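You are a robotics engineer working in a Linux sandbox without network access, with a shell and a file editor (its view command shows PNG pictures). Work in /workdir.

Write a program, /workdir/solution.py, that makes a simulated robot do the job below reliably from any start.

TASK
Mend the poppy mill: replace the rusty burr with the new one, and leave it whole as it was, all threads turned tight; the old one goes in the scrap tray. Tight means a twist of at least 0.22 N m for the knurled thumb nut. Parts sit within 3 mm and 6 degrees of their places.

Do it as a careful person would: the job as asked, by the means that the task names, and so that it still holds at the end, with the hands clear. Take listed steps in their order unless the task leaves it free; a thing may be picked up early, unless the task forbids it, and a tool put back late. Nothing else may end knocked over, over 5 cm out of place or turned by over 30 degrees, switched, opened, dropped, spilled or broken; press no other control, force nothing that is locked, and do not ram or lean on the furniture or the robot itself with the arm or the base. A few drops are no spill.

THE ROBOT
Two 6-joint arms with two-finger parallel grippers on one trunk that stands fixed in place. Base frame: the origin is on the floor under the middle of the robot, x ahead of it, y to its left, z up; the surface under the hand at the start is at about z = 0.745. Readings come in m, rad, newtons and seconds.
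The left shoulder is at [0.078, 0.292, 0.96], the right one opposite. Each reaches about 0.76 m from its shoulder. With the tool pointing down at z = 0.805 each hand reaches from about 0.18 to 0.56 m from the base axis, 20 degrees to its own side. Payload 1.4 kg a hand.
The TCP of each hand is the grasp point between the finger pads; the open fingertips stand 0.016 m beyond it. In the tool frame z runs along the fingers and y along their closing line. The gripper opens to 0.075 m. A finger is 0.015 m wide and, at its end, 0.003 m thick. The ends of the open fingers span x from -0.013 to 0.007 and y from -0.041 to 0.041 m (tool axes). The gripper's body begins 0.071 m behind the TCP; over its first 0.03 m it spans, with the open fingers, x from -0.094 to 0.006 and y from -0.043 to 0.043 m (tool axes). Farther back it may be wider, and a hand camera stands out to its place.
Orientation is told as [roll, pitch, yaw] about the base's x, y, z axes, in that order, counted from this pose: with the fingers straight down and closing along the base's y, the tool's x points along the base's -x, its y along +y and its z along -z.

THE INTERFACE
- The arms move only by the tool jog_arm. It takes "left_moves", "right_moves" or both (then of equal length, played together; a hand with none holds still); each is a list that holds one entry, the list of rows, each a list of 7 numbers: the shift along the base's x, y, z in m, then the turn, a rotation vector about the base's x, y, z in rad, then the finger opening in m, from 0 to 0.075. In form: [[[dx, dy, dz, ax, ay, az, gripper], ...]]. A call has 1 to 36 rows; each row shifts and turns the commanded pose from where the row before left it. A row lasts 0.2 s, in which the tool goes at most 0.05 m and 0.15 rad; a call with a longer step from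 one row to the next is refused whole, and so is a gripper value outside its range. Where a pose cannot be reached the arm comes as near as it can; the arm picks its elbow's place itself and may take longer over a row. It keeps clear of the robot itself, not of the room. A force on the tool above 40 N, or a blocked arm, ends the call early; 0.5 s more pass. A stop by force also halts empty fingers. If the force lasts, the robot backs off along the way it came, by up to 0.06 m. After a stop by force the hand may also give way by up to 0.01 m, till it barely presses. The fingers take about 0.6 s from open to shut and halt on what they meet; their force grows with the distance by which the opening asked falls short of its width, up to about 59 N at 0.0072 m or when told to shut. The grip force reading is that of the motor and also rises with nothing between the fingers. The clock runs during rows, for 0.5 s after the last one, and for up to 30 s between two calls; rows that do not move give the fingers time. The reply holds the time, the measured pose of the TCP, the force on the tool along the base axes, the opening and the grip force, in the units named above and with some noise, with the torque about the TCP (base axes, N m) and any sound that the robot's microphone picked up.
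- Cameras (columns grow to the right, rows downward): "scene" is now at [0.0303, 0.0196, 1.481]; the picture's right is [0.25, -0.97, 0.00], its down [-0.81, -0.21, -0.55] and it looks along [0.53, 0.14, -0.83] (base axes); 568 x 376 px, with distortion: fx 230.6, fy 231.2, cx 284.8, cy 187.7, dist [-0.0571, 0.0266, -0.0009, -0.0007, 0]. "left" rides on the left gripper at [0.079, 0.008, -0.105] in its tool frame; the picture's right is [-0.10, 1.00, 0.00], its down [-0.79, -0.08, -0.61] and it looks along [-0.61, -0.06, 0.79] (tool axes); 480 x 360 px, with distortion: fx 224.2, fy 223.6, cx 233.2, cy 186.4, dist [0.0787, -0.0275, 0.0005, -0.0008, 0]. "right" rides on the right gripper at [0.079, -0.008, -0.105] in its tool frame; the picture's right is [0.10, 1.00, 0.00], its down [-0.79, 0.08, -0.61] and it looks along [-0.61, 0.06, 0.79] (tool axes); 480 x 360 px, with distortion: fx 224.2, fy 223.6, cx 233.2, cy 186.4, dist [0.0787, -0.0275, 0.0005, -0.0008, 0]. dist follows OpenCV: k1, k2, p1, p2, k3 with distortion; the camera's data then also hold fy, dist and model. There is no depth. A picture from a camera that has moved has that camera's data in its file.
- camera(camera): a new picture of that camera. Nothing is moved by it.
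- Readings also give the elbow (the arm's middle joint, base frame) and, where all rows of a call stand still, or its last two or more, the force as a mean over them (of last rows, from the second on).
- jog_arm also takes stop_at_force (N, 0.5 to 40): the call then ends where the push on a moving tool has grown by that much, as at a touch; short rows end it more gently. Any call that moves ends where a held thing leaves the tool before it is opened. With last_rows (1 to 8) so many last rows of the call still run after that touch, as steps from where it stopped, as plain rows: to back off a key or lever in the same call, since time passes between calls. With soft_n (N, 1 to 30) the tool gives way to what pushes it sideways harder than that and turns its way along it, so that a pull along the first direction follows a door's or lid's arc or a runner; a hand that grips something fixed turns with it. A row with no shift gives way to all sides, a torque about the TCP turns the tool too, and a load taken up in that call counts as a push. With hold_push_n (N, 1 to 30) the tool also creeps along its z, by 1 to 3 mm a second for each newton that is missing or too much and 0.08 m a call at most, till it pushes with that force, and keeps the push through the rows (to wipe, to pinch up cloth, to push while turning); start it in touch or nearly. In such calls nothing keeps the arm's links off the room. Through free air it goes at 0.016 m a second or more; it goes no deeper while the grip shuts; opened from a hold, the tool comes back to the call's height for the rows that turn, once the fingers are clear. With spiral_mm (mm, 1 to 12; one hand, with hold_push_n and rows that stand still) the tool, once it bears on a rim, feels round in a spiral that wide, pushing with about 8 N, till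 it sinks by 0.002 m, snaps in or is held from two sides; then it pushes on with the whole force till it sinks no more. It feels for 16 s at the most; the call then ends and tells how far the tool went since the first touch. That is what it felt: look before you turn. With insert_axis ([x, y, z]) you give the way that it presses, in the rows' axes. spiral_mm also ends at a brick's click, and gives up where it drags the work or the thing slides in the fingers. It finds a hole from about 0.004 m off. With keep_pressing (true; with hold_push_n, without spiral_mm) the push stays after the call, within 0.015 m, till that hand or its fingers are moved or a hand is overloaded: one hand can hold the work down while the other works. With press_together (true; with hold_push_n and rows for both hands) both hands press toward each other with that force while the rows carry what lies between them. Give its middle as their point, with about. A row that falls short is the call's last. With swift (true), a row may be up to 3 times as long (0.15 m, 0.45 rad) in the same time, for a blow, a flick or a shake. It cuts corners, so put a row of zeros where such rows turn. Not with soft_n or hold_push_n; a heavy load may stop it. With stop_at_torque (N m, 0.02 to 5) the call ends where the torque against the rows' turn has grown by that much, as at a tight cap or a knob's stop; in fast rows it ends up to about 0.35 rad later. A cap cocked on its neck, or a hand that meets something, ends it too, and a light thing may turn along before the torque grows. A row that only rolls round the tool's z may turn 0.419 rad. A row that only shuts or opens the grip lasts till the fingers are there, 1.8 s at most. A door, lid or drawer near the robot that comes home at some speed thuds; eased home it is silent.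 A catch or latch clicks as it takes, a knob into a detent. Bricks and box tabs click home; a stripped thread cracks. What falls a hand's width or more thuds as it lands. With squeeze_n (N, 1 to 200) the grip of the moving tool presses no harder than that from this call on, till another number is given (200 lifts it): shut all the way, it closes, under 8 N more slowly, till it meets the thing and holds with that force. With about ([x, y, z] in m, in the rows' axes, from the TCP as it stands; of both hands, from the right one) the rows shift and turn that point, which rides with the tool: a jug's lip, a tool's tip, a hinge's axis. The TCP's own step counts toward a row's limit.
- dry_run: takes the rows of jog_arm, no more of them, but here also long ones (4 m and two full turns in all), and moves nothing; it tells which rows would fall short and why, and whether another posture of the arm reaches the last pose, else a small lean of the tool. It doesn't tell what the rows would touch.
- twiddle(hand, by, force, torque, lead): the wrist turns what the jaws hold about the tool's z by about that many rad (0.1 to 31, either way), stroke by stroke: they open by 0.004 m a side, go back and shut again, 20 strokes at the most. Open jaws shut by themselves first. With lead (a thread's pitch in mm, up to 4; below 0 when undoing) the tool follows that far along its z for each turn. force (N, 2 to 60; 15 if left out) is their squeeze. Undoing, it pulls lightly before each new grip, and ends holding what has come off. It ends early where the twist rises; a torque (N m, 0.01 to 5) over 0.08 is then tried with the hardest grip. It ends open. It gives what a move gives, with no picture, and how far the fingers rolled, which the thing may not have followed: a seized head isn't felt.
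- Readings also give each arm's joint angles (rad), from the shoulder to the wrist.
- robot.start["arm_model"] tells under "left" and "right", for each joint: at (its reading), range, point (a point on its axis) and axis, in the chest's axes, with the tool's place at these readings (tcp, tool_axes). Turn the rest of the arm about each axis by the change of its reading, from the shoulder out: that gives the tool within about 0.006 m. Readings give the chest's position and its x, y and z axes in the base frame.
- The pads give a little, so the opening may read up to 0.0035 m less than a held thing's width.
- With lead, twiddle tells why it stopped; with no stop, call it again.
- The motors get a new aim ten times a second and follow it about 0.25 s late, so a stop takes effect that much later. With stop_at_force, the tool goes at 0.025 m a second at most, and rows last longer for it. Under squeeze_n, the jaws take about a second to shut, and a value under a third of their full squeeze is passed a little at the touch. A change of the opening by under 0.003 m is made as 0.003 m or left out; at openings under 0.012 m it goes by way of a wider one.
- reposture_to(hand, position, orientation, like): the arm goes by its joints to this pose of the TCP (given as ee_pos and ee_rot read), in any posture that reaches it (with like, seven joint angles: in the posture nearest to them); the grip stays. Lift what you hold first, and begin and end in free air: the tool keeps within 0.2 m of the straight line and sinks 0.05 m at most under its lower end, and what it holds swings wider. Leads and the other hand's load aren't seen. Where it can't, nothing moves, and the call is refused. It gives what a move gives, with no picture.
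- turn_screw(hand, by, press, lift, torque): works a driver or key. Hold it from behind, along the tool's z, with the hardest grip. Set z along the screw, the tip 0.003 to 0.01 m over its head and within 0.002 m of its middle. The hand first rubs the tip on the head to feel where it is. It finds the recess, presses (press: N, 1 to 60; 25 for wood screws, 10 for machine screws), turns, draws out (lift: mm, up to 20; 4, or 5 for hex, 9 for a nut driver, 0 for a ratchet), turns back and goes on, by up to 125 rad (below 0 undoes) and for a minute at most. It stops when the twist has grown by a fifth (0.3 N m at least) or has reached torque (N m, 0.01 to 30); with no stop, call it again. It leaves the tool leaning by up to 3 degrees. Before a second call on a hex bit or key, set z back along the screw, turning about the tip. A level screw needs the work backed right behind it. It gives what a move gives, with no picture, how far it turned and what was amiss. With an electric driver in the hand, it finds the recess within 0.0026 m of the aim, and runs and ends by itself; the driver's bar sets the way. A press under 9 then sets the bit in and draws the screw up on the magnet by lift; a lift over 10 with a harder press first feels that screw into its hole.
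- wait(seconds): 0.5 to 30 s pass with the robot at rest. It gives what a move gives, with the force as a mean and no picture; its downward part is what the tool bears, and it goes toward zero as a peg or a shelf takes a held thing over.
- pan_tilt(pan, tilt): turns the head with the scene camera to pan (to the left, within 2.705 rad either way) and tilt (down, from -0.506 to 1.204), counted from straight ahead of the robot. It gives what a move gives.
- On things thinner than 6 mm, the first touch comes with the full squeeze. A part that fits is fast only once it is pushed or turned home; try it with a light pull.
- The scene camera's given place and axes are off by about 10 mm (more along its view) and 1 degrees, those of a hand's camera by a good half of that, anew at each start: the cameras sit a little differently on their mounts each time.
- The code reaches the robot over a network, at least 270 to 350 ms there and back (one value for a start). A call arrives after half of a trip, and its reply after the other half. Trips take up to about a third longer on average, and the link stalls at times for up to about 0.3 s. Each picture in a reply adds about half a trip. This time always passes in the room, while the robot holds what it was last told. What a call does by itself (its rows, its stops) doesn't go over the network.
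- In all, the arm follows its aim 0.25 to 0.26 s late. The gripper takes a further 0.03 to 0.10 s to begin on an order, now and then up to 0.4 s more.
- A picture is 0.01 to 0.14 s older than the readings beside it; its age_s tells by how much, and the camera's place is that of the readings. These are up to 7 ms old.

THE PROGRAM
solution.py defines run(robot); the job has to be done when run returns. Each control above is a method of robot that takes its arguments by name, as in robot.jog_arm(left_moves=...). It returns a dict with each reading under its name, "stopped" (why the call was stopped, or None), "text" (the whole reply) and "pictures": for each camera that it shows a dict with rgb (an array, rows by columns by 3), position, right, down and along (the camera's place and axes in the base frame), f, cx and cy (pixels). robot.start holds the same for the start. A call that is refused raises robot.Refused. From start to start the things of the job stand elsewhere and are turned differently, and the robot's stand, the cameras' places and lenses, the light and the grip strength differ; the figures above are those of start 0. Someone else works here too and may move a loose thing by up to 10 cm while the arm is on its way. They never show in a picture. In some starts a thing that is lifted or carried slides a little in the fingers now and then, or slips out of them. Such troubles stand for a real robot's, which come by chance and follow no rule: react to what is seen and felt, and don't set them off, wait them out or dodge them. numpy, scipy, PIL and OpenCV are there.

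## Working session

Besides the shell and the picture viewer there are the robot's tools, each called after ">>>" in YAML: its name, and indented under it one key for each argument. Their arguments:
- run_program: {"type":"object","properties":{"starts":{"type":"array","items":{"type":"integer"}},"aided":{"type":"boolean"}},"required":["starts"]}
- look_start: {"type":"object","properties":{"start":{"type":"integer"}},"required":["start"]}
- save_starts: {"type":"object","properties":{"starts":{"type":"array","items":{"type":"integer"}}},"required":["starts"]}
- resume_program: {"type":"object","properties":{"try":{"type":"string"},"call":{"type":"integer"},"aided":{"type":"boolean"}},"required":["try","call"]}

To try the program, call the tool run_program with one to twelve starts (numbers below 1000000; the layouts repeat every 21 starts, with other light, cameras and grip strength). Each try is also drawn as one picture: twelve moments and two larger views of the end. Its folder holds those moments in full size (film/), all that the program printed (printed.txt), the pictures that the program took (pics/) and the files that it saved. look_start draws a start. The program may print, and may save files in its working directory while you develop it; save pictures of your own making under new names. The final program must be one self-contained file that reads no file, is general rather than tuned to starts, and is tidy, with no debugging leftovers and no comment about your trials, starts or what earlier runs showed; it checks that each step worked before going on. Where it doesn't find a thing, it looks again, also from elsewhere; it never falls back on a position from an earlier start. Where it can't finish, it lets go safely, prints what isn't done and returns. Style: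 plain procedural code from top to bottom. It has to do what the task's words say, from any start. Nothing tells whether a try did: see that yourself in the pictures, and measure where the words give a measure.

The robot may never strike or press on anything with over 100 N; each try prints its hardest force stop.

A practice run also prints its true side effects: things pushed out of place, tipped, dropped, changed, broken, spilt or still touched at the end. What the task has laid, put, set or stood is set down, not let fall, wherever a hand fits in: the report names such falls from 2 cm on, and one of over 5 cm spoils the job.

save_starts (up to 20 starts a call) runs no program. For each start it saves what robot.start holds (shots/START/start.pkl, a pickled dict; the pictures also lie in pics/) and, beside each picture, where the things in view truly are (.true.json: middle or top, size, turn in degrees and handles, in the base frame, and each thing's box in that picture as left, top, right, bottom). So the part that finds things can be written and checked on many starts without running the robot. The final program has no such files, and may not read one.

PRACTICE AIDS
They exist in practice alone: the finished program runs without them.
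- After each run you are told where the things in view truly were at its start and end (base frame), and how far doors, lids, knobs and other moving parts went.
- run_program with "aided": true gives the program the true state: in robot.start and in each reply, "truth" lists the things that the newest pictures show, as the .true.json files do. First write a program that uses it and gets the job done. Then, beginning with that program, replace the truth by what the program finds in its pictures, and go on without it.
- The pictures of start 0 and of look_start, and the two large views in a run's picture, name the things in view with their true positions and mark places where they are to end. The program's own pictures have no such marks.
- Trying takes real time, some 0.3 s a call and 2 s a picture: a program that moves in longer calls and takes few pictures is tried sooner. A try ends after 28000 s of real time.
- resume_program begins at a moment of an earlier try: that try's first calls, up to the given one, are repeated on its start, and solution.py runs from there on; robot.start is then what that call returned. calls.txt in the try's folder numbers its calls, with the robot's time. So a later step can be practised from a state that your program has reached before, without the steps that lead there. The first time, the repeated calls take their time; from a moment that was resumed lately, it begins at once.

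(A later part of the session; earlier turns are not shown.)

```bash
cd /workdir; cat > t_hop.py <<'E'
import dev,numpy as np,pickle
sol=dev.load(); DEG=sol.DEG; W=sol.world
class R: start=pickle.load(open('shots/3/start.pkl','rb'))
sol.set_up(R); W.body_margin=0.; arm=W.left; arm.errors[18:20]=.015,.01; h=W.hopper
hand=sol.hand_points(.075)
fine=np.r_[sol.BODY,np.mgrid[-100:12:15j,-75:75:19j,-66:-65].reshape(3,-1).T*1e-3,sol.both_fingers(sol.subdivide(np.r_[sol.FINGER,sol.FINGER_ROOT,sol.FINGER[:1]],12)[0],.075),sol.subdivide(np.r_[sol.RAIL,sol.RAIL[:1]],12)[0]]
cyl=np.array([[*m[:2],max(b[0],b[2]),b[3]] for m,b in h.extras])
leans=(40,32,24,16,8,0,-10,-20,-28,-37)
print('clearance to the crank by hand yaw from the crank'); print('   ',''.join('%4d'%r for r in range(0,181,10)))
for l in leans: print('%3d'%l,''.join('%4d'%round(1000*sol.clearance(h.grip*sol.UP+fine@sol.attitude(y*DEG,l*DEG).T,cyl)) for y in range(0,181,10)))
for x,y in((.275,.33),(.255,.30),(.235,.30),(.24,.39)):
    p=np.array([x,y,h.grip]); print(x,y); print('   ',''.join('%5d'%r for r in range(-120,121,15)))
    for l in leans:
        s=''
        for rel in range(-120,121,15):
            Rr=sol.attitude(sol.bearing(arm,p)+rel*DEG,l*DEG); q,ra=sol.joints_for(arm,np.r_[p[:2],.115],Rr); q,room=sol.joints_for(arm,p,Rr,q); b=sol.room_to_body(arm,q,hand)
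            s+='    ^' if ra<=.01 and room>.01 and b>0 else '    .' if room<=.01 else '    b' if b<0 else '   ok'
        print('%3d'%l,s)
E
python t_hop.py; grep -h "spy hopper" runs/0[3-6]*/log.txt | grep -o "yaw=[-0-9.]*" | cut -c5- | sort -n | awk '{printf "%d ",$1}'
```

```text
clearance to the crank by hand yaw from the crank
       0  10  20  30  40  50  60  70  80  90 100 110 120 130 140 150 160 170 180
 40   31  27  23  19  14   8   2  -3  -5  -5  -5  -9  -6  -8  -9  -4   1   5   5
 32   30  26  23  17  12   6   1  -3  -5  -5  -5  -9  -9  -5  -4   3   8  11  10
 24   29  26  20  15   9   4   0  -3  -5  -5  -5  -7  -7   0   3  10   8   8   5
 16   25  24  16   9   5   2  -3  -4  -5  -5  -6  -5  -1   5  11  17  17  17  17
  8   18  18   9   2  -1  -1  -5  -3  -5  -5  -6  -3   4  11  17  21  23  23  23
  0   11  11   4  -4  -7  -4  -7  -3  -5  -5  -6  -1   5  11  16  21  24  28  32
-10   -2  -2  -1  -8  -7  -6  -7  -3  -5  -5  -5  -2   4  10  16  20  24  28  32
-20  -11  -8  -8  -9  -7  -6  -7  -3  -5  -5  -5  -2   3   9  15  20  24  28  31
-28  -13  -9 -10 -10  -9  -6  -7  -3  -5  -6  -5  -2   3   9  15  20  24  27  31
-37  -11  -9 -10 -11  -9  -7  -7  -4  -5  -5  -5  -2   3   9  15  20  23  27  31
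0.275 0.33
     -120 -105  -90  -75  -60  -45  -30  -15    0   15   30   45   60   75   90  105  120
 40     .    .   ok    .    .    .    .    .    .    .    .    .    .    .    .    .    .
 32     .    .   ok    .    .    .    .    .    .    .    .    .    .    .   ok    .    .
 24     .   ok    .    .    .    .    .    .    .    .    .    .    .    .   ok   ok    .
 16     .    .    .    .    .    .    .    .    .    .    .    .    .    .    .   ok    .
  8     .    .    .    .    .    .    b    b    b    b    .    .    .    .    .    .    .
  0     .    .    .   ok   ok   ok    b    b    b    b   ok   ok   ok   ok    .    .    .
-10     .    .   ok   ok   ok   ok   ok   ok   ok   ok   ok   ok   ok   ok   ok    .    .
-20     .    .   ok   ok   ok   ok   ok   ok   ok   ok   ok   ok   ok   ok   ok    .    .
-28     .   ok   ok   ok   ok   ok   ok   ok   ok   ok   ok   ok   ok   ok   ok    .    .
-37     .   ok   ok   ok   ok   ok   ok   ok   ok   ok   ok   ok   ok   ok   ok    b    .
0.255 0.3
     -120 -105  -90  -75  -60  -45  -30  -15    0   15   30   45   60   75   90  105  120
 40     .    .   ok    .    .    .    .    .    .    .    .    .    .    .    .    .    .
 32     .    .    .    .    .    .    .    .    .    .    .    .    .    .    .    .    .
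 24     .    .    .    .    .    .    .    .    .    .    .    .    .    .    .    .    .
 16     .    .    .    .    .    .    .    .    .    .    .    .    .    .    .    .    .
  8     .    .    .    .    .    .    .    .    .    .    .    .    .    .    .    .    .
  0     .    .    .    .    .    b    b    b    b    b    b    b    .    .    .    .    .
-10     .    .    .   ok   ok   ok    b    b    b    b    b   ok   ok   ok    .    .    .
-20     .    .   ok   ok   ok   ok   ok   ok   ok   ok   ok   ok   ok   ok    .    .    .
-28     .    .   ok   ok   ok   ok   ok   ok   ok   ok   ok   ok   ok   ok   ok    .    .
-37     .    b   ok   ok   ok   ok   ok   ok   ok   ok   ok   ok   ok   ok   ok    .    .
0.235 0.3
     -120 -105  -90  -75  -60  -45  -30  -15    0   15   30   45   60   75   90  105  120
 40     .    .    .    .    .    .    .    .    .    .    .    .    .    .    .    .    .
 32     .    .    .    .    .    .    .    .    .    .    .    .    .    .    .    .    .
 24     .    .    .    .    .    .    .    .    .    .    .    .    .    .    .    .    .
 16     .    .    .    .    .    .    .    .    .    .    .    .    .    .    .    .    .
  8     .    .    .    .    .    .    .    .    .    .    .    .    .    .    .    .    .
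  0     .    .    .    .    .    .    .    .    .    .    .    .    .    .    .    .    .
-10     .    .    .    .    b    b    b    b    b    b    b    b    b    .    .    .    .
-20     .    .    .    b   ok   ok   ok   ok   ok   ok   ok   ok   ok    b    .    .    .
-28     .    .    b    b   ok   ok   ok   ok   ok   ok   ok   ok   ok    b    .    .    .
-37     .    b    b   ok   ok   ok   ok   ok   ok   ok   ok   ok   ok   ok    b    .    .
0.24 0.39
     -120 -105  -90  -75  -60  -45  -30  -15    0   15   30   45   60   75   90  105  120
 40     .    .    .    .    .    .    .    .    .    .    .    .    .    .    .    .    .
 32     .    .    .    .    .    .    .    .    .    .    .    .    .    .    .    .    .
 24     .    .    .    .    .    .    .    .    .    .    .    .    .    .    .    .    .
 16     .    .    .    .    .    .    .    .    .    .    .    .    .    .    .    .    .
  8     .    .    .    .    .    .    .    .    .    .    .    .    .    .    .    .    .
  0     .    .    .    .    .    b    b    b    b    b    b    b    .    .    .    .    .
-10     .    .    .    b    b    b    b    b    b    b    b    b    b    b    .    .    .
-20     .    .   ok   ok   ok   ok   ok   ok   ok   ok   ok   ok    b    b    b    .    .
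-28     .    .   ok   ok   ok   ok   ok   ok   ok   ok   ok   ok    b    b    b    .    .
-37     .   ok   ok   ok   ok   ok   ok   ok   ok   ok   ok   ok    b    b    b    b    .
-127 -127 -126 -126 -120 -120 -119 -119 -116 -116 -116 -116 -116 -116 -115 -115 -115 -115 -114 -114 -114 -114 -113 -113 -113 -113 -113 -112 -112 -112 -112 -111 -110 -110 -109 -109 -109 -108 -108 -108 -108 -108 -107 -107 -106 -106 -106 -106 -105 -105 -103 -103 -102 -102 -101 -101 -101 -100 -100 -100 -100 -100 -100 -100 -100 -99 -98 -98 -98 -98 -98 -98 -97 -97 -97 -96 -96 -96 -95 -95 -94 -94 -94 -94 -92 -92 -92 -89 -88 -88 -87 -87 -87 -86 -86 -86 -86 -86 -85 -85 -84 -83 -83 -82 -81 -81 -81 -81 -80 -80 -75 -75 -74 -74 -74 -73 -73 -72 -72 -71 -71 -71 -69 -68 -68 -66 -66 -66 -66 -62 -61 -61 -61 -61 -61 -60 -60 -59 -57 -56 -55 -55 -55 -55 -52 -52 -51 -51 -48 -48 -47 -47 -44 -44 -44 -44 -41 -40 -39 -39 -39 -39 -37 -37 -36 -36 -34 -34 -33 -33 -32 -32 -30 -30 -30 -27 -27 -25 -25 -24 -24 -21 -21 -20 -20 -17 -17 -16 -16 -16 0 0 1 2 3 3 5 5 9 15 17 19 20 22 25 25 29 31 32 39 39 41 44 45 47 49 49 50 55 55 58 61 66 71 84 85 90 106 113 119 124 177 
```

```bash
cd /workdir; OMP_NUM_THREADS=1 timeout 500 python mock.py 1 2 | tail -12; python -c "import dev;open('solution.py','w').write(dev.source())"; cp solution.py versions/v5.py; python -m py_compile solution.py && awk 'length>130' solution.py | wc -l; diff versions/v4.py versions/v5.py
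```

```text
3/1 mill [482. 224.] ok t=806 cpu=8 relays=['new'] rises=[20, 20, 20, 20, 20, 20]
      putting on the hopper: no room for turn -14
10/1 mill [488. 128.] ok t=896 cpu=8 relays=['new', 'hop'] rises=[12, 20, 16, 20, 16, 20]
      putting on the hopper: not in view mill @ [224.   1.]
20 of 20
0
65a66
> BOARD_RADIUS = 0.115
917c918,919
<         spread = np.r_[np.array([shift, min(shift, 0.6 + roll / 2), shift / 2]) * MM, np.array([min(tilt, roll), tilt, 0.1]) * DEG]
---
>         shifts, tilts = [shift, min(shift, 0.6 + roll / 2), shift / 2], [min(tilt, roll), tilt, 0.1]
>         spread = np.r_[np.array(shifts) * MM, np.array(tilts) * DEG]
938,940c940,942
< def obstacles(ignored):
<     """Upright cylinders (x, y, radius, top) round all that stands on the table but the ignored
<     things. Of an ignored mill the crank's knob still counts."""
---
> def obstacles(ignored, board_radius=BOARD_RADIUS):
>     """Upright cylinders (x, y, radius, top) round all that stands on the table but the ignored things. Of an
>     ignored mill the crank's knob still counts. The spares board lies somewhere round the new burr's first place."""
947c949
<     return np.array(rows + [[*world.board[:2], 0.115, 0.012]] * (world.new not in ignored)).reshape(-1, 4)
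---
>     return np.array(rows + [[*world.board[:2], board_radius, 0.012]] * (world.new not in ignored)).reshape(-1, 4)
978c980
< def attitudes(arm, part, place, choices, on_mill=False):
---
> def attitudes(arm, part, place, choices, on_mill=False, board_radius=BOARD_RADIUS):
983c985
<     cylinders = obstacles([part, world.foot] if on_mill else [part])
---
>     cylinders = obstacles([part, world.foot] if on_mill else [part], board_radius)
1027a1030,1035
> def askew(crank_yaw):
>     """Choices with the crank standing out at a slant behind the fingers, on the camera's side."""
>     return [(crank_yaw + (180 + skew) * DEG, lean * DEG)
>             for skew in (32, -32, 42, -42, 52, -52) for lean in (0, 8, -10, -20, -28)]
> 
> 
1220c1228,1229
<     """Attitudes in which a part can be taken as it lies, only to lay it somewhere else."""
---
>     """Attitudes in which a part can be taken as it lies, only to lay it somewhere else.
>     Those that bring the fingers near the spares board come last."""
1223c1232,1234
<     return attitudes(arm, part, part.p, astride(yaw_of(part.R)) if part.extras else choices)
---
>     kinds = [astride(yaw_of(part.R)), askew(yaw_of(part.R))] if part.extras else [choices]
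>     return (choice for radius in (BOARD_RADIUS, 0.095, 0.075, 0.0) for kind in kinds
>             for choice in attitudes(arm, part, part.p, kind, board_radius=radius))
```

>>> run_program:
  starts: [148,149,150,151,152,153,154,155,156,157,158,159]

```text
start 148: the program ran to its end; ended at 884 s after 506 calls; force stops 0; side effects: none; picture: runs/063_start148/film.png
truly, at the start (base frame, m): poppy mill foot middle [0.456, 0.171, 0.821], turned -109.0 degrees; new burr middle [0.5, 0.398, 0.757], turned -30.0 degrees; dark runner middle [0.456, 0.171, 0.809], turned -109.0 degrees; brass hopper middle [0.456, 0.171, 0.837], turned -109.0 degrees; mill crank middle [0.445, 0.14, 0.868], turned -109.0 degrees; thrust collar middle [0.456, 0.171, 0.867], turned -109.0 degrees; knurled thumb nut middle [0.456, 0.171, 0.88], turned -109.0 degrees; axle cap middle [0.456, 0.171, 0.896], turned -109.0 degrees; rusty burr middle [0.456, 0.171, 0.793], turned -109.0 degrees; scrap top [0.504, -0.092, 0.749], turned -102.0 degrees; serviette middle [0.544, -0.363, 0.766], its own corners [[0.512, -0.341, 0.746], [0.521, -0.447, 0.746], [0.634, -0.363, 0.757], [0.534, -0.266, 0.746]], 22% lying open; scrap tray middle [0.504, -0.092, 0.756], turned -102.0 degrees; spares board middle [0.527, 0.38, 0.75], turned -79.0 degrees
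truly, at the end (base frame, m): poppy mill foot middle [0.456, 0.171, 0.821], turned -109.0 degrees; new burr middle [0.456, 0.172, 0.793], turned -110.0 degrees; dark runner middle [0.456, 0.172, 0.809], turned -108.0 degrees; brass hopper middle [0.455, 0.171, 0.837], turned -109.0 degrees; mill crank middle [0.444, 0.14, 0.868], turned -110.0 degrees; thrust collar middle [0.456, 0.171, 0.867], turned -118.0 degrees; knurled thumb nut middle [0.456, 0.171, 0.88], turned -97.0 degrees; axle cap middle [0.456, 0.171, 0.896], turned -109.0 degrees; rusty burr middle [0.504, -0.096, 0.755], turned -170.0 degrees; scrap top [0.504, -0.092, 0.749], turned -102.0 degrees; spares board middle [0.525, 0.38, 0.75], turned -79.0 degrees; serviette middle [0.544, -0.363, 0.766], its own corners [[0.512, -0.341, 0.746], [0.521, -0.447, 0.746], [0.634, -0.363, 0.757], [0.534, -0.266, 0.746]], 22% lying open
The mill is mended and the rusty burr is in the scrap tray.

start 149: the program ran to its end; ended at 800 s after 447 calls; force stops 0; side effects: none; picture: runs/063_start149/film.png
truly, at the start (base frame, m): poppy mill foot middle [0.309, 0.133, 0.821], turned -77.0 degrees; new burr middle [0.524, 0.298, 0.757], turned -91.0 degrees; dark runner middle [0.309, 0.132, 0.809], turned -77.0 degrees; brass hopper middle [0.309, 0.132, 0.837], turned -77.0 degrees; mill crank middle [0.317, 0.1, 0.868], turned -77.0 degrees; thrust collar middle [0.309, 0.132, 0.867], turned -77.0 degrees; knurled thumb nut middle [0.309, 0.133, 0.88], turned -77.0 degrees; axle cap middle [0.309, 0.133, 0.896], turned -77.0 degrees; rusty burr middle [0.309, 0.132, 0.793], turned -77.0 degrees; scrap top [0.498, -0.144, 0.749], turned -95.0 degrees; serviette middle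 [0.544, -0.413, 0.766], its own corners [[0.512, -0.391, 0.746], [0.521, -0.497, 0.746], [0.634, -0.413, 0.757], [0.534, -0.316, 0.746]], 22% lying open; scrap tray middle [0.498, -0.144, 0.756], turned -95.0 degrees; spares board middle [0.524, 0.298, 0.75], turned -91.0 degrees
truly, at the end (base frame, m): poppy mill foot middle [0.309, 0.133, 0.821], turned -77.0 degrees; new burr middle [0.309, 0.133, 0.793], turned -77.0 degrees; dark runner middle [0.31, 0.133, 0.809], turned -77.0 degrees; brass hopper middle [0.309, 0.133, 0.837], turned -74.0 degrees; mill crank middle [0.317, 0.101, 0.868], turned -76.0 degrees; thrust collar middle [0.309, 0.133, 0.867], turned -90.0 degrees; knurled thumb nut middle [0.309, 0.133, 0.88], turned -71.0 degrees; axle cap middle [0.309, 0.133, 0.896], turned -172.0 degrees; rusty burr middle [0.501, -0.144, 0.755], turned -179.0 degrees; scrap top [0.498, -0.144, 0.749], turned -95.0 degrees; serviette middle [0.544, -0.413, 0.766], its own corners [[0.512, -0.391, 0.746], [0.521, -0.497, 0.746], [0.634, -0.413, 0.757], [0.534, -0.316, 0.746]], 22% lying open; spares board middle [0.524, 0.298, 0.75], turned -91.0 degrees; blue shorts middle [0.589, 0.625, 0.78], its own corners (two of the hem, then the upper outer ends) [[0.548, 0.633, 0.746], [0.56, 0.534, 0.746], [0.671, 0.525, 0.75], [0.702, 0.653, 0.748]], the middle of its top edge [0.617, 0.561, 0.746], 18% lying open
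The mill is mended and the rusty burr is in the scrap tray.

start 150: the program ran to its end; ended at 941 s after 528 calls; force stops 0; side effects: none; picture: runs/063_start150/film.png
truly, at the start (base frame, m): poppy mill foot middle [0.486, 0.23, 0.821], turned -114.0 degrees; new burr middle [0.553, 0.46, 0.757], turned 147.0 degrees; dark runner middle [0.486, 0.23, 0.809], turned -114.0 degrees; brass hopper middle [0.486, 0.23, 0.837], turned -114.0 degrees; mill crank middle [0.473, 0.199, 0.868], turned -114.0 degrees; thrust collar middle [0.486, 0.23, 0.867], turned -114.0 degrees; knurled thumb nut middle [0.486, 0.23, 0.88], turned -114.0 degrees; axle cap middle [0.486, 0.23, 0.896], turned -114.0 degrees; rusty burr middle [0.486, 0.23, 0.793], turned -114.0 degrees; scrap top [0.496, -0.053, 0.749], turned -81.0 degrees; serviette middle [0.544, -0.313, 0.766], its own corners [[0.512, -0.291, 0.746], [0.521, -0.397, 0.746], [0.634, -0.313, 0.757], [0.534, -0.216, 0.746]], 22% lying open; scrap tray middle [0.496, -0.053, 0.756], turned -81.0 degrees; spares board middle [0.528, 0.442, 0.75], turned -105.0 degrees
truly, at the end (base frame, m): poppy mill foot middle [0.486, 0.23, 0.821], turned -114.0 degrees; new burr middle [0.486, 0.23, 0.793], turned 66.0 degrees; dark runner middle [0.486, 0.23, 0.809], turned -115.0 degrees; brass hopper middle [0.486, 0.23, 0.837], turned -117.0 degrees; mill crank middle [0.469, 0.201, 0.868], turned -120.0 degrees; thrust collar middle [0.487, 0.23, 0.867], turned -126.0 degrees; knurled thumb nut middle [0.486, 0.23, 0.88], turned -117.0 degrees; axle cap middle [0.486, 0.23, 0.896], turned -113.0 degrees; rusty burr middle [0.497, -0.055, 0.755], turned -174.0 degrees; scrap top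 [0.496, -0.053, 0.749], turned -81.0 degrees; spares board middle [0.528, 0.442, 0.75], turned -105.0 degrees; serviette middle [0.544, -0.313, 0.766], its own corners [[0.512, -0.291, 0.746], [0.521, -0.397, 0.746], [0.634, -0.313, 0.757], [0.534, -0.216, 0.746]], 22% lying open
Trouble: the rusty burr slipped out of the fingers.
The mill is mended and the rusty burr is in the scrap tray.

start 151: the program ran to its end; ended at 920 s after 500 calls; force stops 0; side effects: none; picture: runs/063_start151/film.png
truly, at the start (base frame, m): poppy mill foot middle [0.456, 0.07, 0.821], turned -70.0 degrees; new burr middle [0.541, 0.294, 0.757], turned -143.0 degrees; dark runner middle [0.456, 0.07, 0.809], turned -70.0 degrees; brass hopper middle [0.456, 0.07, 0.837], turned -70.0 degrees; mill crank middle [0.468, 0.038, 0.868], turned -70.0 degrees; thrust collar middle [0.456, 0.07, 0.867], turned -70.0 degrees; knurled thumb nut middle [0.456, 0.07, 0.88], turned -70.0 degrees; axle cap middle [0.456, 0.07, 0.896], turned -70.0 degrees; rusty burr middle [0.456, 0.07, 0.793], turned -70.0 degrees; scrap top [0.506, -0.124, 0.749], turned -77.0 degrees; scrap tray middle [0.506, -0.124, 0.756], turned -77.0 degrees; spares board middle [0.52, 0.3, 0.75], turned -89.0 degrees
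truly, at the end (base frame, m): poppy mill foot middle [0.456, 0.07, 0.821], turned -70.0 degrees; new burr middle [0.456, 0.07, 0.793], turned 109.0 degrees; dark runner middle [0.456, 0.07, 0.809], turned -67.0 degrees; brass hopper middle [0.456, 0.07, 0.837], turned -67.0 degrees; mill crank middle [0.468, 0.039, 0.868], turned -69.0 degrees; thrust collar middle [0.456, 0.07, 0.867], turned -75.0 degrees; knurled thumb nut middle [0.456, 0.07, 0.88], turned -76.0 degrees; axle cap middle [0.456, 0.07, 0.896], turned -69.0 degrees; rusty burr middle [0.509, -0.124, 0.755], turned -114.0 degrees; scrap top [0.506, -0.124, 0.749], turned -77.0 degrees; serviette middle [0.544, -0.413, 0.766], its own corners [[0.512, -0.391, 0.746], [0.52, -0.498, 0.746], [0.634, -0.413, 0.757], [0.534, -0.316, 0.746]], 22% lying open; spares board middle [0.52, 0.3, 0.75], turned -89.0 degrees; blue shorts middle [0.589, 0.625, 0.78], its own corners (two of the hem, then the upper outer ends) [[0.548, 0.633, 0.746], [0.56, 0.534, 0.746], [0.671, 0.524, 0.75], [0.702, 0.653, 0.748]], the middle of its top edge [0.618, 0.561, 0.746], 18% lying open
The mill is mended and the rusty burr is in the scrap tray.

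start 152: the program ran to its end; ended at 1021 s after 549 calls; force stops 0; side effects: none; picture: runs/063_start152/film.png
truly, at the start (base frame, m): poppy mill foot middle [0.504, 0.134, 0.821], turned -103.0 degrees; new burr middle [0.534, 0.31, 0.757], turned -107.0 degrees; dark runner middle [0.504, 0.134, 0.809], turned -103.0 degrees; brass hopper middle [0.504, 0.134, 0.837], turned -103.0 degrees; mill crank middle [0.497, 0.101, 0.868], turned -103.0 degrees; thrust collar middle [0.504, 0.134, 0.867], turned -103.0 degrees; knurled thumb nut middle [0.504, 0.134, 0.88], turned -103.0 degrees; axle cap middle [0.504, 0.134, 0.896], turned -103.0 degrees; rusty burr middle [0.504, 0.134, 0.793], turned -103.0 degrees; scrap top [0.536, -0.087, 0.749], turned -65.0 degrees; serviette middle [0.544, -0.363, 0.766], its own corners [[0.512, -0.341, 0.746], [0.521, -0.447, 0.746], [0.634, -0.363, 0.757], [0.534, -0.266, 0.746]], 22% lying open; scrap tray middle [0.536, -0.087, 0.756], turned -65.0 degrees; spares board middle [0.534, 0.31, 0.75], turned -107.0 degrees
truly, at the end (base frame, m): poppy mill foot middle [0.504, 0.134, 0.821], turned -103.0 degrees; new burr middle [0.504, 0.133, 0.793], turned -103.0 degrees; dark runner middle [0.504, 0.134, 0.809], turned -102.0 degrees; brass hopper middle [0.504, 0.134, 0.837], turned -99.0 degrees; mill crank middle [0.497, 0.101, 0.868], turned -102.0 degrees; thrust collar middle [0.505, 0.134, 0.867], turned -112.0 degrees; knurled thumb nut middle [0.504, 0.134, 0.88], turned -115.0 degrees; axle cap middle [0.504, 0.134, 0.896], turned 91.0 degrees; rusty burr middle [0.539, -0.087, 0.755], turned -158.0 degrees; scrap top [0.536, -0.087, 0.749], turned -65.0 degrees; serviette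 middle [0.544, -0.363, 0.766], its own corners [[0.512, -0.341, 0.746], [0.521, -0.447, 0.746], [0.634, -0.363, 0.757], [0.534, -0.266, 0.746]], 22% lying open; spares board middle [0.534, 0.309, 0.75], turned -107.0 degrees; blue shorts middle [0.589, 0.675, 0.78], its own corners (two of the hem, then the upper outer ends) [[0.548, 0.683, 0.746], [0.56, 0.584, 0.746], [0.671, 0.575, 0.75], [0.702, 0.703, 0.748]], the middle of its top edge [0.617, 0.611, 0.746], 18% lying open
Trouble: the rusty burr slipped out of the fingers.
Trouble: the rusty burr slipped out of the fingers.
The mill is mended and the rusty burr is in the scrap tray.

start 153: the program ran to its end; ended at 899 s after 508 calls; force stops 0; side effects: none; picture: runs/063_start153/film.png
truly, at the start (base frame, m): poppy mill foot middle [0.473, 0.163, 0.821], turned -121.0 degrees; new burr middle [0.507, 0.335, 0.757], turned 135.0 degrees; dark runner middle [0.473, 0.163, 0.809], turned -121.0 degrees; brass hopper middle [0.473, 0.163, 0.837], turned -121.0 degrees; mill crank middle [0.456, 0.134, 0.868], turned -121.0 degrees; knurled thumb nut middle [0.473, 0.163, 0.88], turned -121.0 degrees; axle cap middle [0.473, 0.163, 0.896], turned -121.0 degrees; rusty burr middle [0.473, 0.163, 0.793], turned -121.0 degrees; scrap top [0.501, -0.065, 0.749], turned -74.0 degrees; serviette middle [0.544, -0.363, 0.766], its own corners [[0.512, -0.341, 0.746], [0.521, -0.447, 0.746], [0.634, -0.363, 0.757], [0.534, -0.266, 0.746]], 22% lying open; scrap tray middle [0.501, -0.065, 0.756], turned -74.0 degrees; spares board middle [0.522, 0.337, 0.75], turned -89.0 degrees
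truly, at the end (base frame, m): poppy mill foot middle [0.473, 0.163, 0.821], turned -121.0 degrees; new burr middle [0.473, 0.163, 0.793], turned 59.0 degrees; dark runner middle [0.473, 0.163, 0.809], turned -122.0 degrees; brass hopper middle [0.473, 0.163, 0.837], turned -122.0 degrees; mill crank middle [0.455, 0.135, 0.868], turned -124.0 degrees; thrust collar middle [0.474, 0.163, 0.867], turned -128.0 degrees; knurled thumb nut middle [0.473, 0.163, 0.88], turned -67.0 degrees; axle cap middle [0.473, 0.163, 0.896], turned -117.0 degrees; rusty burr middle [0.502, -0.066, 0.755], turned -176.0 degrees; scrap top [0.501, -0.065, 0.749], turned -74.0 degrees; serviette middle [0.544, -0.363, 0.766], its own corners [[0.512, -0.341, 0.746], [0.521, -0.447, 0.746], [0.634, -0.363, 0.757], [0.534, -0.266, 0.746]], 22% lying open; spares board middle [0.522, 0.337, 0.75], turned -89.0 degrees
The mill is mended and the rusty burr is in the scrap tray.

start 154: the program ran to its end; ended at 901 s after 490 calls; force stops 0; side effects: none; picture: runs/063_start154/film.png
truly, at the start (base frame, m): poppy mill foot middle [0.38, 0.061, 0.821], turned -102.0 degrees; new burr middle [0.552, 0.265, 0.757], turned 34.0 degrees; dark runner middle [0.38, 0.061, 0.809], turned -102.0 degrees; brass hopper middle [0.38, 0.061, 0.837], turned -102.0 degrees; mill crank middle [0.373, 0.029, 0.868], turned -102.0 degrees; thrust collar middle [0.38, 0.061, 0.867], turned -102.0 degrees; knurled thumb nut middle [0.38, 0.061, 0.88], turned -102.0 degrees; axle cap middle [0.38, 0.061, 0.896], turned -102.0 degrees; rusty burr middle [0.38, 0.061, 0.793], turned -102.0 degrees; scrap top [0.545, -0.127, 0.749], turned -98.0 degrees; spares board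 middle [0.528, 0.271, 0.75], turned -113.0 degrees; scrap tray middle [0.545, -0.127, 0.756], turned -98.0 degrees
truly, at the end (base frame, m): poppy mill foot middle [0.38, 0.061, 0.821], turned -102.0 degrees; new burr middle [0.38, 0.062, 0.793], turned -102.0 degrees; dark runner middle [0.38, 0.062, 0.809], turned -90.0 degrees; brass hopper middle [0.38, 0.062, 0.837], turned -88.0 degrees; mill crank middle [0.38, 0.028, 0.868], turned -90.0 degrees; thrust collar middle [0.38, 0.062, 0.867], turned -104.0 degrees; knurled thumb nut middle [0.38, 0.061, 0.88], turned -105.0 degrees; axle cap middle [0.38, 0.061, 0.896], turned -106.0 degrees; rusty burr middle [0.548, -0.128, 0.755], turned 147.0 degrees; scrap top [0.545, -0.127, 0.749], turned -98.0 degrees; serviette middle [0.544, -0.413, 0.766], its own corners [[0.512, -0.391, 0.746], [0.52, -0.498, 0.746], [0.634, -0.413, 0.757], [0.534, -0.316, 0.746]], 22% lying open; spares board middle [0.528, 0.271, 0.75], turned -113.0 degrees; blue shorts middle [0.589, 0.625, 0.78], its own corners (two of the hem, then the upper outer ends) [[0.548, 0.633, 0.746], [0.56, 0.534, 0.746], [0.671, 0.524, 0.75], [0.702, 0.653, 0.748]], the middle of its top edge [0.618, 0.561, 0.746], 18% lying open
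Trouble: the runner slipped out of the fingers.
The mill is mended and the rusty burr is in the scrap tray.

start 155: the program ran to its end; ended at 1073 s after 622 calls; force stops 0; side effects: none; picture: runs/063_start155/film.png
truly, at the start (base frame, m): poppy mill foot middle [0.45, 0.021, 0.821], turned -88.0 degrees; new burr middle [0.527, 0.227, 0.757], turned -109.0 degrees; dark runner middle [0.45, 0.021, 0.809], turned -88.0 degrees; brass hopper middle [0.45, 0.021, 0.837], turned -88.0 degrees; mill crank middle [0.451, -0.012, 0.868], turned -88.0 degrees; thrust collar middle [0.45, 0.021, 0.867], turned -88.0 degrees; knurled thumb nut middle [0.45, 0.021, 0.88], turned -88.0 degrees; axle cap middle [0.45, 0.021, 0.896], turned -88.0 degrees; rusty burr middle [0.45, 0.021, 0.793], turned -88.0 degrees; scrap top [0.526, -0.201, 0.749], turned -115.0 degrees; scrap tray middle [0.526, -0.201, 0.756], turned -115.0 degrees; spares board middle [0.527, 0.227, 0.75], turned -109.0 degrees
truly, at the end (base frame, m): poppy mill foot middle [0.45, 0.021, 0.821], turned -88.0 degrees; new burr middle [0.449, 0.022, 0.793], turned -87.0 degrees; dark runner middle [0.45, 0.022, 0.809], turned -86.0 degrees; brass hopper middle [0.449, 0.022, 0.837], turned -84.0 degrees; mill crank middle [0.451, -0.012, 0.868], turned -87.0 degrees; thrust collar middle [0.45, 0.022, 0.867], turned -103.0 degrees; knurled thumb nut middle [0.45, 0.021, 0.88], turned -79.0 degrees; axle cap middle [0.45, 0.021, 0.896], turned -88.0 degrees; rusty burr middle [0.528, -0.204, 0.755], turned -137.0 degrees; scrap top [0.526, -0.201, 0.749], turned -115.0 degrees; serviette middle [0.544, -0.463, 0.766], its own corners [[0.512, -0.441, 0.746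], [0.52, -0.548, 0.746], [0.634, -0.463, 0.757], [0.534, -0.366, 0.746]], 22% lying open; blue shorts middle [0.589, 0.575, 0.78], its own corners (two of the hem, then the upper outer ends) [[0.548, 0.583, 0.746], [0.56, 0.484, 0.746], [0.671, 0.474, 0.75], [0.702, 0.603, 0.748]], the middle of its top edge [0.618, 0.511, 0.746], 18% lying open; scrap tray middle [0.526, -0.201, 0.756], turned -115.0 degrees; spares board middle [0.527, 0.227, 0.75], turned -109.0 degrees
Trouble: the hopper slipped out of the fingers.
Trouble: the rusty burr slipped out of the fingers.
Trouble: the rusty burr slipped out of the fingers.
The mill is mended and the rusty burr is in the scrap tray.

start 156: the program ran to its end; ended at 970 s after 549 calls; force stops 0; side effects: none; picture: runs/063_start156/film.png
truly, at the start (base frame, m): poppy mill foot middle [0.469, 0.048, 0.821], turned -73.0 degrees; new burr middle [0.52, 0.298, 0.757], turned -109.0 degrees; dark runner middle [0.469, 0.048, 0.809], turned -73.0 degrees; brass hopper middle [0.469, 0.048, 0.837], turned -73.0 degrees; mill crank middle [0.479, 0.016, 0.868], turned -73.0 degrees; thrust collar middle [0.469, 0.048, 0.867], turned -73.0 degrees; knurled thumb nut middle [0.469, 0.048, 0.88], turned -73.0 degrees; axle cap middle [0.469, 0.048, 0.896], turned -73.0 degrees; rusty burr middle [0.469, 0.048, 0.793], turned -73.0 degrees; scrap top [0.564, -0.206, 0.749], turned -71.0 degrees; spares board middle [0.52, 0.298, 0.75], turned -109.0 degrees; scrap tray middle [0.564, -0.206, 0.756], turned -71.0 degrees
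truly, at the end (base frame, m): poppy mill foot middle [0.469, 0.048, 0.821], turned -73.0 degrees; new burr middle [0.469, 0.049, 0.793], turned 108.0 degrees; dark runner middle [0.469, 0.048, 0.809], turned -71.0 degrees; brass hopper middle [0.468, 0.049, 0.837], turned -71.0 degrees; mill crank middle [0.478, 0.016, 0.868], turned -74.0 degrees; thrust collar middle [0.469, 0.049, 0.867], turned -84.0 degrees; knurled thumb nut middle [0.469, 0.048, 0.88], turned -66.0 degrees; axle cap middle [0.469, 0.048, 0.896], turned -75.0 degrees; rusty burr middle [0.564, -0.207, 0.755], turned -135.0 degrees; scrap top [0.564, -0.206, 0.749], turned -71.0 degrees; serviette middle [0.544, -0.463, 0.766], its own corners [[0.512, -0.441, 0.746], [0.52, -0.548, 0.746], [0.634, -0.463, 0.757], [0.534, -0.366, 0.746]], 22% lying open; spares board middle [0.52, 0.298, 0.75], turned -109.0 degrees; blue shorts middle [0.589, 0.575, 0.78], its own corners (two of the hem, then the upper outer ends) [[0.548, 0.583, 0.746], [0.56, 0.484, 0.746], [0.671, 0.474, 0.75], [0.702, 0.603, 0.748]], the middle of its top edge [0.618, 0.511, 0.746], 18% lying open
The mill is mended and the rusty burr is in the scrap tray.

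start 157: the program ran to its end; ended at 850 s after 479 calls; force stops 0; side effects: none; picture: runs/063_start157/film.png
truly, at the start (base frame, m): poppy mill foot middle [0.479, 0.128, 0.821], turned -87.0 degrees; new burr middle [0.593, 0.325, 0.757], turned -95.0 degrees; dark runner middle [0.479, 0.128, 0.809], turned -87.0 degrees; brass hopper middle [0.479, 0.128, 0.837], turned -87.0 degrees; mill crank middle [0.481, 0.095, 0.868], turned -87.0 degrees; thrust collar middle [0.479, 0.128, 0.867], turned -87.0 degrees; knurled thumb nut middle [0.479, 0.128, 0.88], turned -87.0 degrees; axle cap middle [0.479, 0.128, 0.896], turned -87.0 degrees; rusty burr middle [0.479, 0.128, 0.793], turned -87.0 degrees; scrap top [0.615, -0.152, 0.749], turned -63.0 degrees; spares board middle [0.593, 0.325, 0.75], turned -95.0 degrees; scrap tray middle [0.615, -0.152, 0.756], turned -63.0 degrees
truly, at the end (base frame, m): poppy mill foot middle [0.479, 0.128, 0.821], turned -87.0 degrees; new burr middle [0.479, 0.128, 0.793], turned -87.0 degrees; dark runner middle [0.479, 0.129, 0.809], turned -86.0 degrees; brass hopper middle [0.479, 0.128, 0.837], turned -87.0 degrees; mill crank middle [0.479, 0.095, 0.868], turned -89.0 degrees; thrust collar middle [0.48, 0.129, 0.867], turned -95.0 degrees; knurled thumb nut middle [0.479, 0.128, 0.88], turned -88.0 degrees; axle cap middle [0.479, 0.128, 0.896], turned -89.0 degrees; rusty burr middle [0.618, -0.155, 0.755], turned 158.0 degrees; scrap top [0.615, -0.152, 0.749], turned -63.0 degrees; serviette middle [0.594, -0.413, 0.766], its own corners [[0.562, -0.391, 0.746], [0.57, -0.498, 0.746], [0.684, -0.413, 0.757], [0.584, -0.316, 0.746]], 22% lying open; spares board middle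 [0.593, 0.325, 0.75], turned -95.0 degrees
The mill is mended and the rusty burr is in the scrap tray.

start 158: the program ran to its end; ended at 921 s after 494 calls; force stops 0; side effects: none; picture: runs/063_start158/film.png
truly, at the start (base frame, m): poppy mill foot middle [0.453, 0.112, 0.821], turned -26.0 degrees; new burr middle [0.549, 0.317, 0.757], turned -103.0 degrees; dark runner middle [0.453, 0.112, 0.809], turned -26.0 degrees; brass hopper middle [0.453, 0.112, 0.837], turned -26.0 degrees; mill crank middle [0.483, 0.097, 0.868], turned -26.0 degrees; thrust collar middle [0.453, 0.112, 0.867], turned -26.0 degrees; knurled thumb nut middle [0.453, 0.112, 0.88], turned -26.0 degrees; axle cap middle [0.453, 0.112, 0.896], turned -26.0 degrees; rusty burr middle [0.453, 0.112, 0.793], turned -26.0 degrees; scrap top [0.582, -0.133, 0.749], turned -67.0 degrees; serviette middle [0.544, -0.413, 0.766], its own corners [[0.512, -0.391, 0.746], [0.521, -0.497, 0.746], [0.634, -0.413, 0.757], [0.534, -0.316, 0.746]], 22% lying open; scrap tray middle [0.582, -0.133, 0.756], turned -67.0 degrees; spares board middle [0.549, 0.317, 0.75], turned -103.0 degrees
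truly, at the end (base frame, m): poppy mill foot middle [0.453, 0.112, 0.821], turned -26.0 degrees; new burr middle [0.452, 0.112, 0.793], turned 154.0 degrees; dark runner middle [0.452, 0.112, 0.809], turned -23.0 degrees; brass hopper middle [0.452, 0.112, 0.837], turned -23.0 degrees; mill crank middle [0.482, 0.098, 0.868], turned -25.0 degrees; thrust collar middle [0.452, 0.112, 0.867], turned -38.0 degrees; knurled thumb nut middle [0.453, 0.112, 0.88], turned -4.0 degrees; axle cap middle [0.453, 0.112, 0.896], turned -27.0 degrees; rusty burr middle [0.586, -0.135, 0.755], turned -83.0 degrees; scrap top [0.582, -0.133, 0.749], turned -67.0 degrees; serviette middle [0.544, -0.413, 0.766], its own corners [[0.512, -0.391, 0.746], [0.521, -0.497, 0.746], [0.634, -0.413, 0.757], [0.534, -0.316, 0.746]], 22% lying open; spares board middle [0.549, 0.317, 0.75], turned -103.0 degrees; blue shorts middle [0.589, 0.625, 0.78], its own corners (two of the hem, then the upper outer ends) [[0.548, 0.633, 0.746], [0.56, 0.534, 0.746], [0.671, 0.525, 0.75], [0.702, 0.653, 0.748]], the middle of its top edge [0.617, 0.561, 0.746], 18% lying open
Trouble: the runner slipped out of the fingers.
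The mill is mended and the rusty burr is in the scrap tray.

start 159: the program ran to its end; ended at 607 s after 332 calls; force stops 0; side effects: pm runner is still touched; picture: runs/063_start159/film.png
truly, at the start (base frame, m): poppy mill foot middle [0.44, -0.034, 0.821], turned -52.0 degrees; new burr middle [0.54, 0.156, 0.757], turned -119.0 degrees; dark runner middle [0.44, -0.034, 0.809], turned -52.0 degrees; brass hopper middle [0.44, -0.034, 0.837], turned -52.0 degrees; mill crank middle [0.461, -0.06, 0.868], turned -52.0 degrees; thrust collar middle [0.44, -0.034, 0.867], turned -52.0 degrees; knurled thumb nut middle [0.44, -0.034, 0.88], turned -52.0 degrees; axle cap middle [0.44, -0.034, 0.896], turned -52.0 degrees; rusty burr middle [0.44, -0.034, 0.793], turned -52.0 degrees; scrap top [0.558, -0.236, 0.749], turned -73.0 degrees; scrap tray middle [0.558, -0.236, 0.756], turned -73.0 degrees; spares board middle [0.527, 0.182, 0.75], turned -99.0 degrees
truly, at the end (base frame, m): poppy mill foot middle [0.44, -0.034, 0.821], turned -52.0 degrees; new burr middle [0.44, -0.033, 0.793], turned -52.0 degrees; dark runner middle [0.192, 0.216, 0.803], turned -40.0 degrees; brass hopper middle [0.342, 0.178, 0.769], turned -6.0 degrees; mill crank middle [0.376, 0.174, 0.8], turned -6.0 degrees; thrust collar middle [0.282, 0.003, 0.751], turned -73.0 degrees; knurled thumb nut middle [0.302, 0.104, 0.752], turned 35.0 degrees; axle cap middle [0.343, 0.046, 0.753], turned -75.0 degrees; rusty burr middle [0.559, -0.239, 0.755], turned 168.0 degrees; scrap top [0.558, -0.236, 0.749], turned -73.0 degrees; spares board middle [0.529, 0.182, 0.75], turned -104.0 degrees; serviette middle [0.544, -0.513, 0.766], its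 own corners [[0.512, -0.491, 0.746], [0.52, -0.598, 0.746], [0.634, -0.513, 0.757], [0.534, -0.416, 0.746]], 22% lying open
Trouble: the new burr slipped out of the fingers.
Trouble: the left arm was stopped.
Trouble: the left arm was stopped.
Trouble: the left arm was stopped.
Trouble: the left arm was stopped.
Trouble: the left arm was stopped.
Trouble: the left arm was stopped.
Not done: putting on the runner, putting on the hopper, putting on the collar, putting on the nut, turning the nut tight, putting on the cap, checking the mill.
The left hand is not clear yet: the left arm was stopped.
The left hand is not clear yet: the left arm was stopped.
The left hand is not clear yet: the left arm was stopped.
```

```bash
cd /workdir; awk '$1>=300' runs/063_start159/calls.txt | cut -c1-260; ls runs/063_start159/pics | grep png | tail -12 | tr '\n' ' '; ls runs/063_start159; echo; ls runs/063_start154/pics | grep png | tr '\n' ' '
```

```text
300 556.5 s camera
301 560.7 s jog_arm
302 561.0 s camera
303 562.8 s jog_arm
304 563.8 s jog_arm
305 564.9 s jog_arm
306 565.9 s jog_arm
307 567.0 s jog_arm
308 568.0 s jog_arm
309 569.6 s jog_arm
310 571.3 s jog_arm
311 571.6 s camera
312 573.2 s jog_arm
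313 575.0 s wait
314 576.1 s jog_arm
315 578.0 s wait
316 579.1 s jog_arm
317 581.0 s wait
318 582.1 s jog_arm
319 584.0 s wait
320 585.1 s jog_arm
321 587.0 s wait
322 588.2 s jog_arm
323 590.0 s wait
324 591.2 s jog_arm
325 593.0 s wait
326 594.0 s jog_arm
327 595.9 s wait
328 596.9 s jog_arm
329 598.7 s wait
330 599.8 s jog_arm
331 601.0 s jog_arm
332 606.5 s jog_arm
290_left.png 292_left.png 294_left.png 297_left.png 299_left.png 310_left.png 314_left.png 341_left.png 343_left.png 345_left.png 347_left.png 356_left.png calls.txt
film
film.png
pics
printed.txt
solution.py

000_left.png 000_right.png 000_scene.png 005_scene.png 008_left.png 009_left.png 011_left.png 014_left.png 017_left.png 019_left.png 022_left.png 028_left.png 037_left.png 039_left.png 112_left.png 118_left.png 126_left.png 128_left.png 133_left.png 143_left.png 145_left.png 153_left.png 161_left.png 163_left.png 178_left.png 180_left.png 182_left.png 191_left.png 197_left.png 204_left.png 207_left.png 217_left.png 224_left.png 228_right.png 229_right.png 231_right.png 233_right.png 235_right.png 242_right.png 244_right.png 258_right.png 261_left.png 263_left.png 265_left.png 273_left.png 280_left.png 282_left.png 291_left.png 295_left.png 317_left.png 320_left.png 329_left.png 333_left.png 344_left.png 346_left.png 355_left.png 359_left.png 385_left.png 387_left.png 393_left.png 397_left.png 413_left.png 415_left.png 424_left.png 429_left.png 440_left.png 442_left.png 519_left.png 526_left.png 530_left.png 542_left.png 544_left.png 
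```

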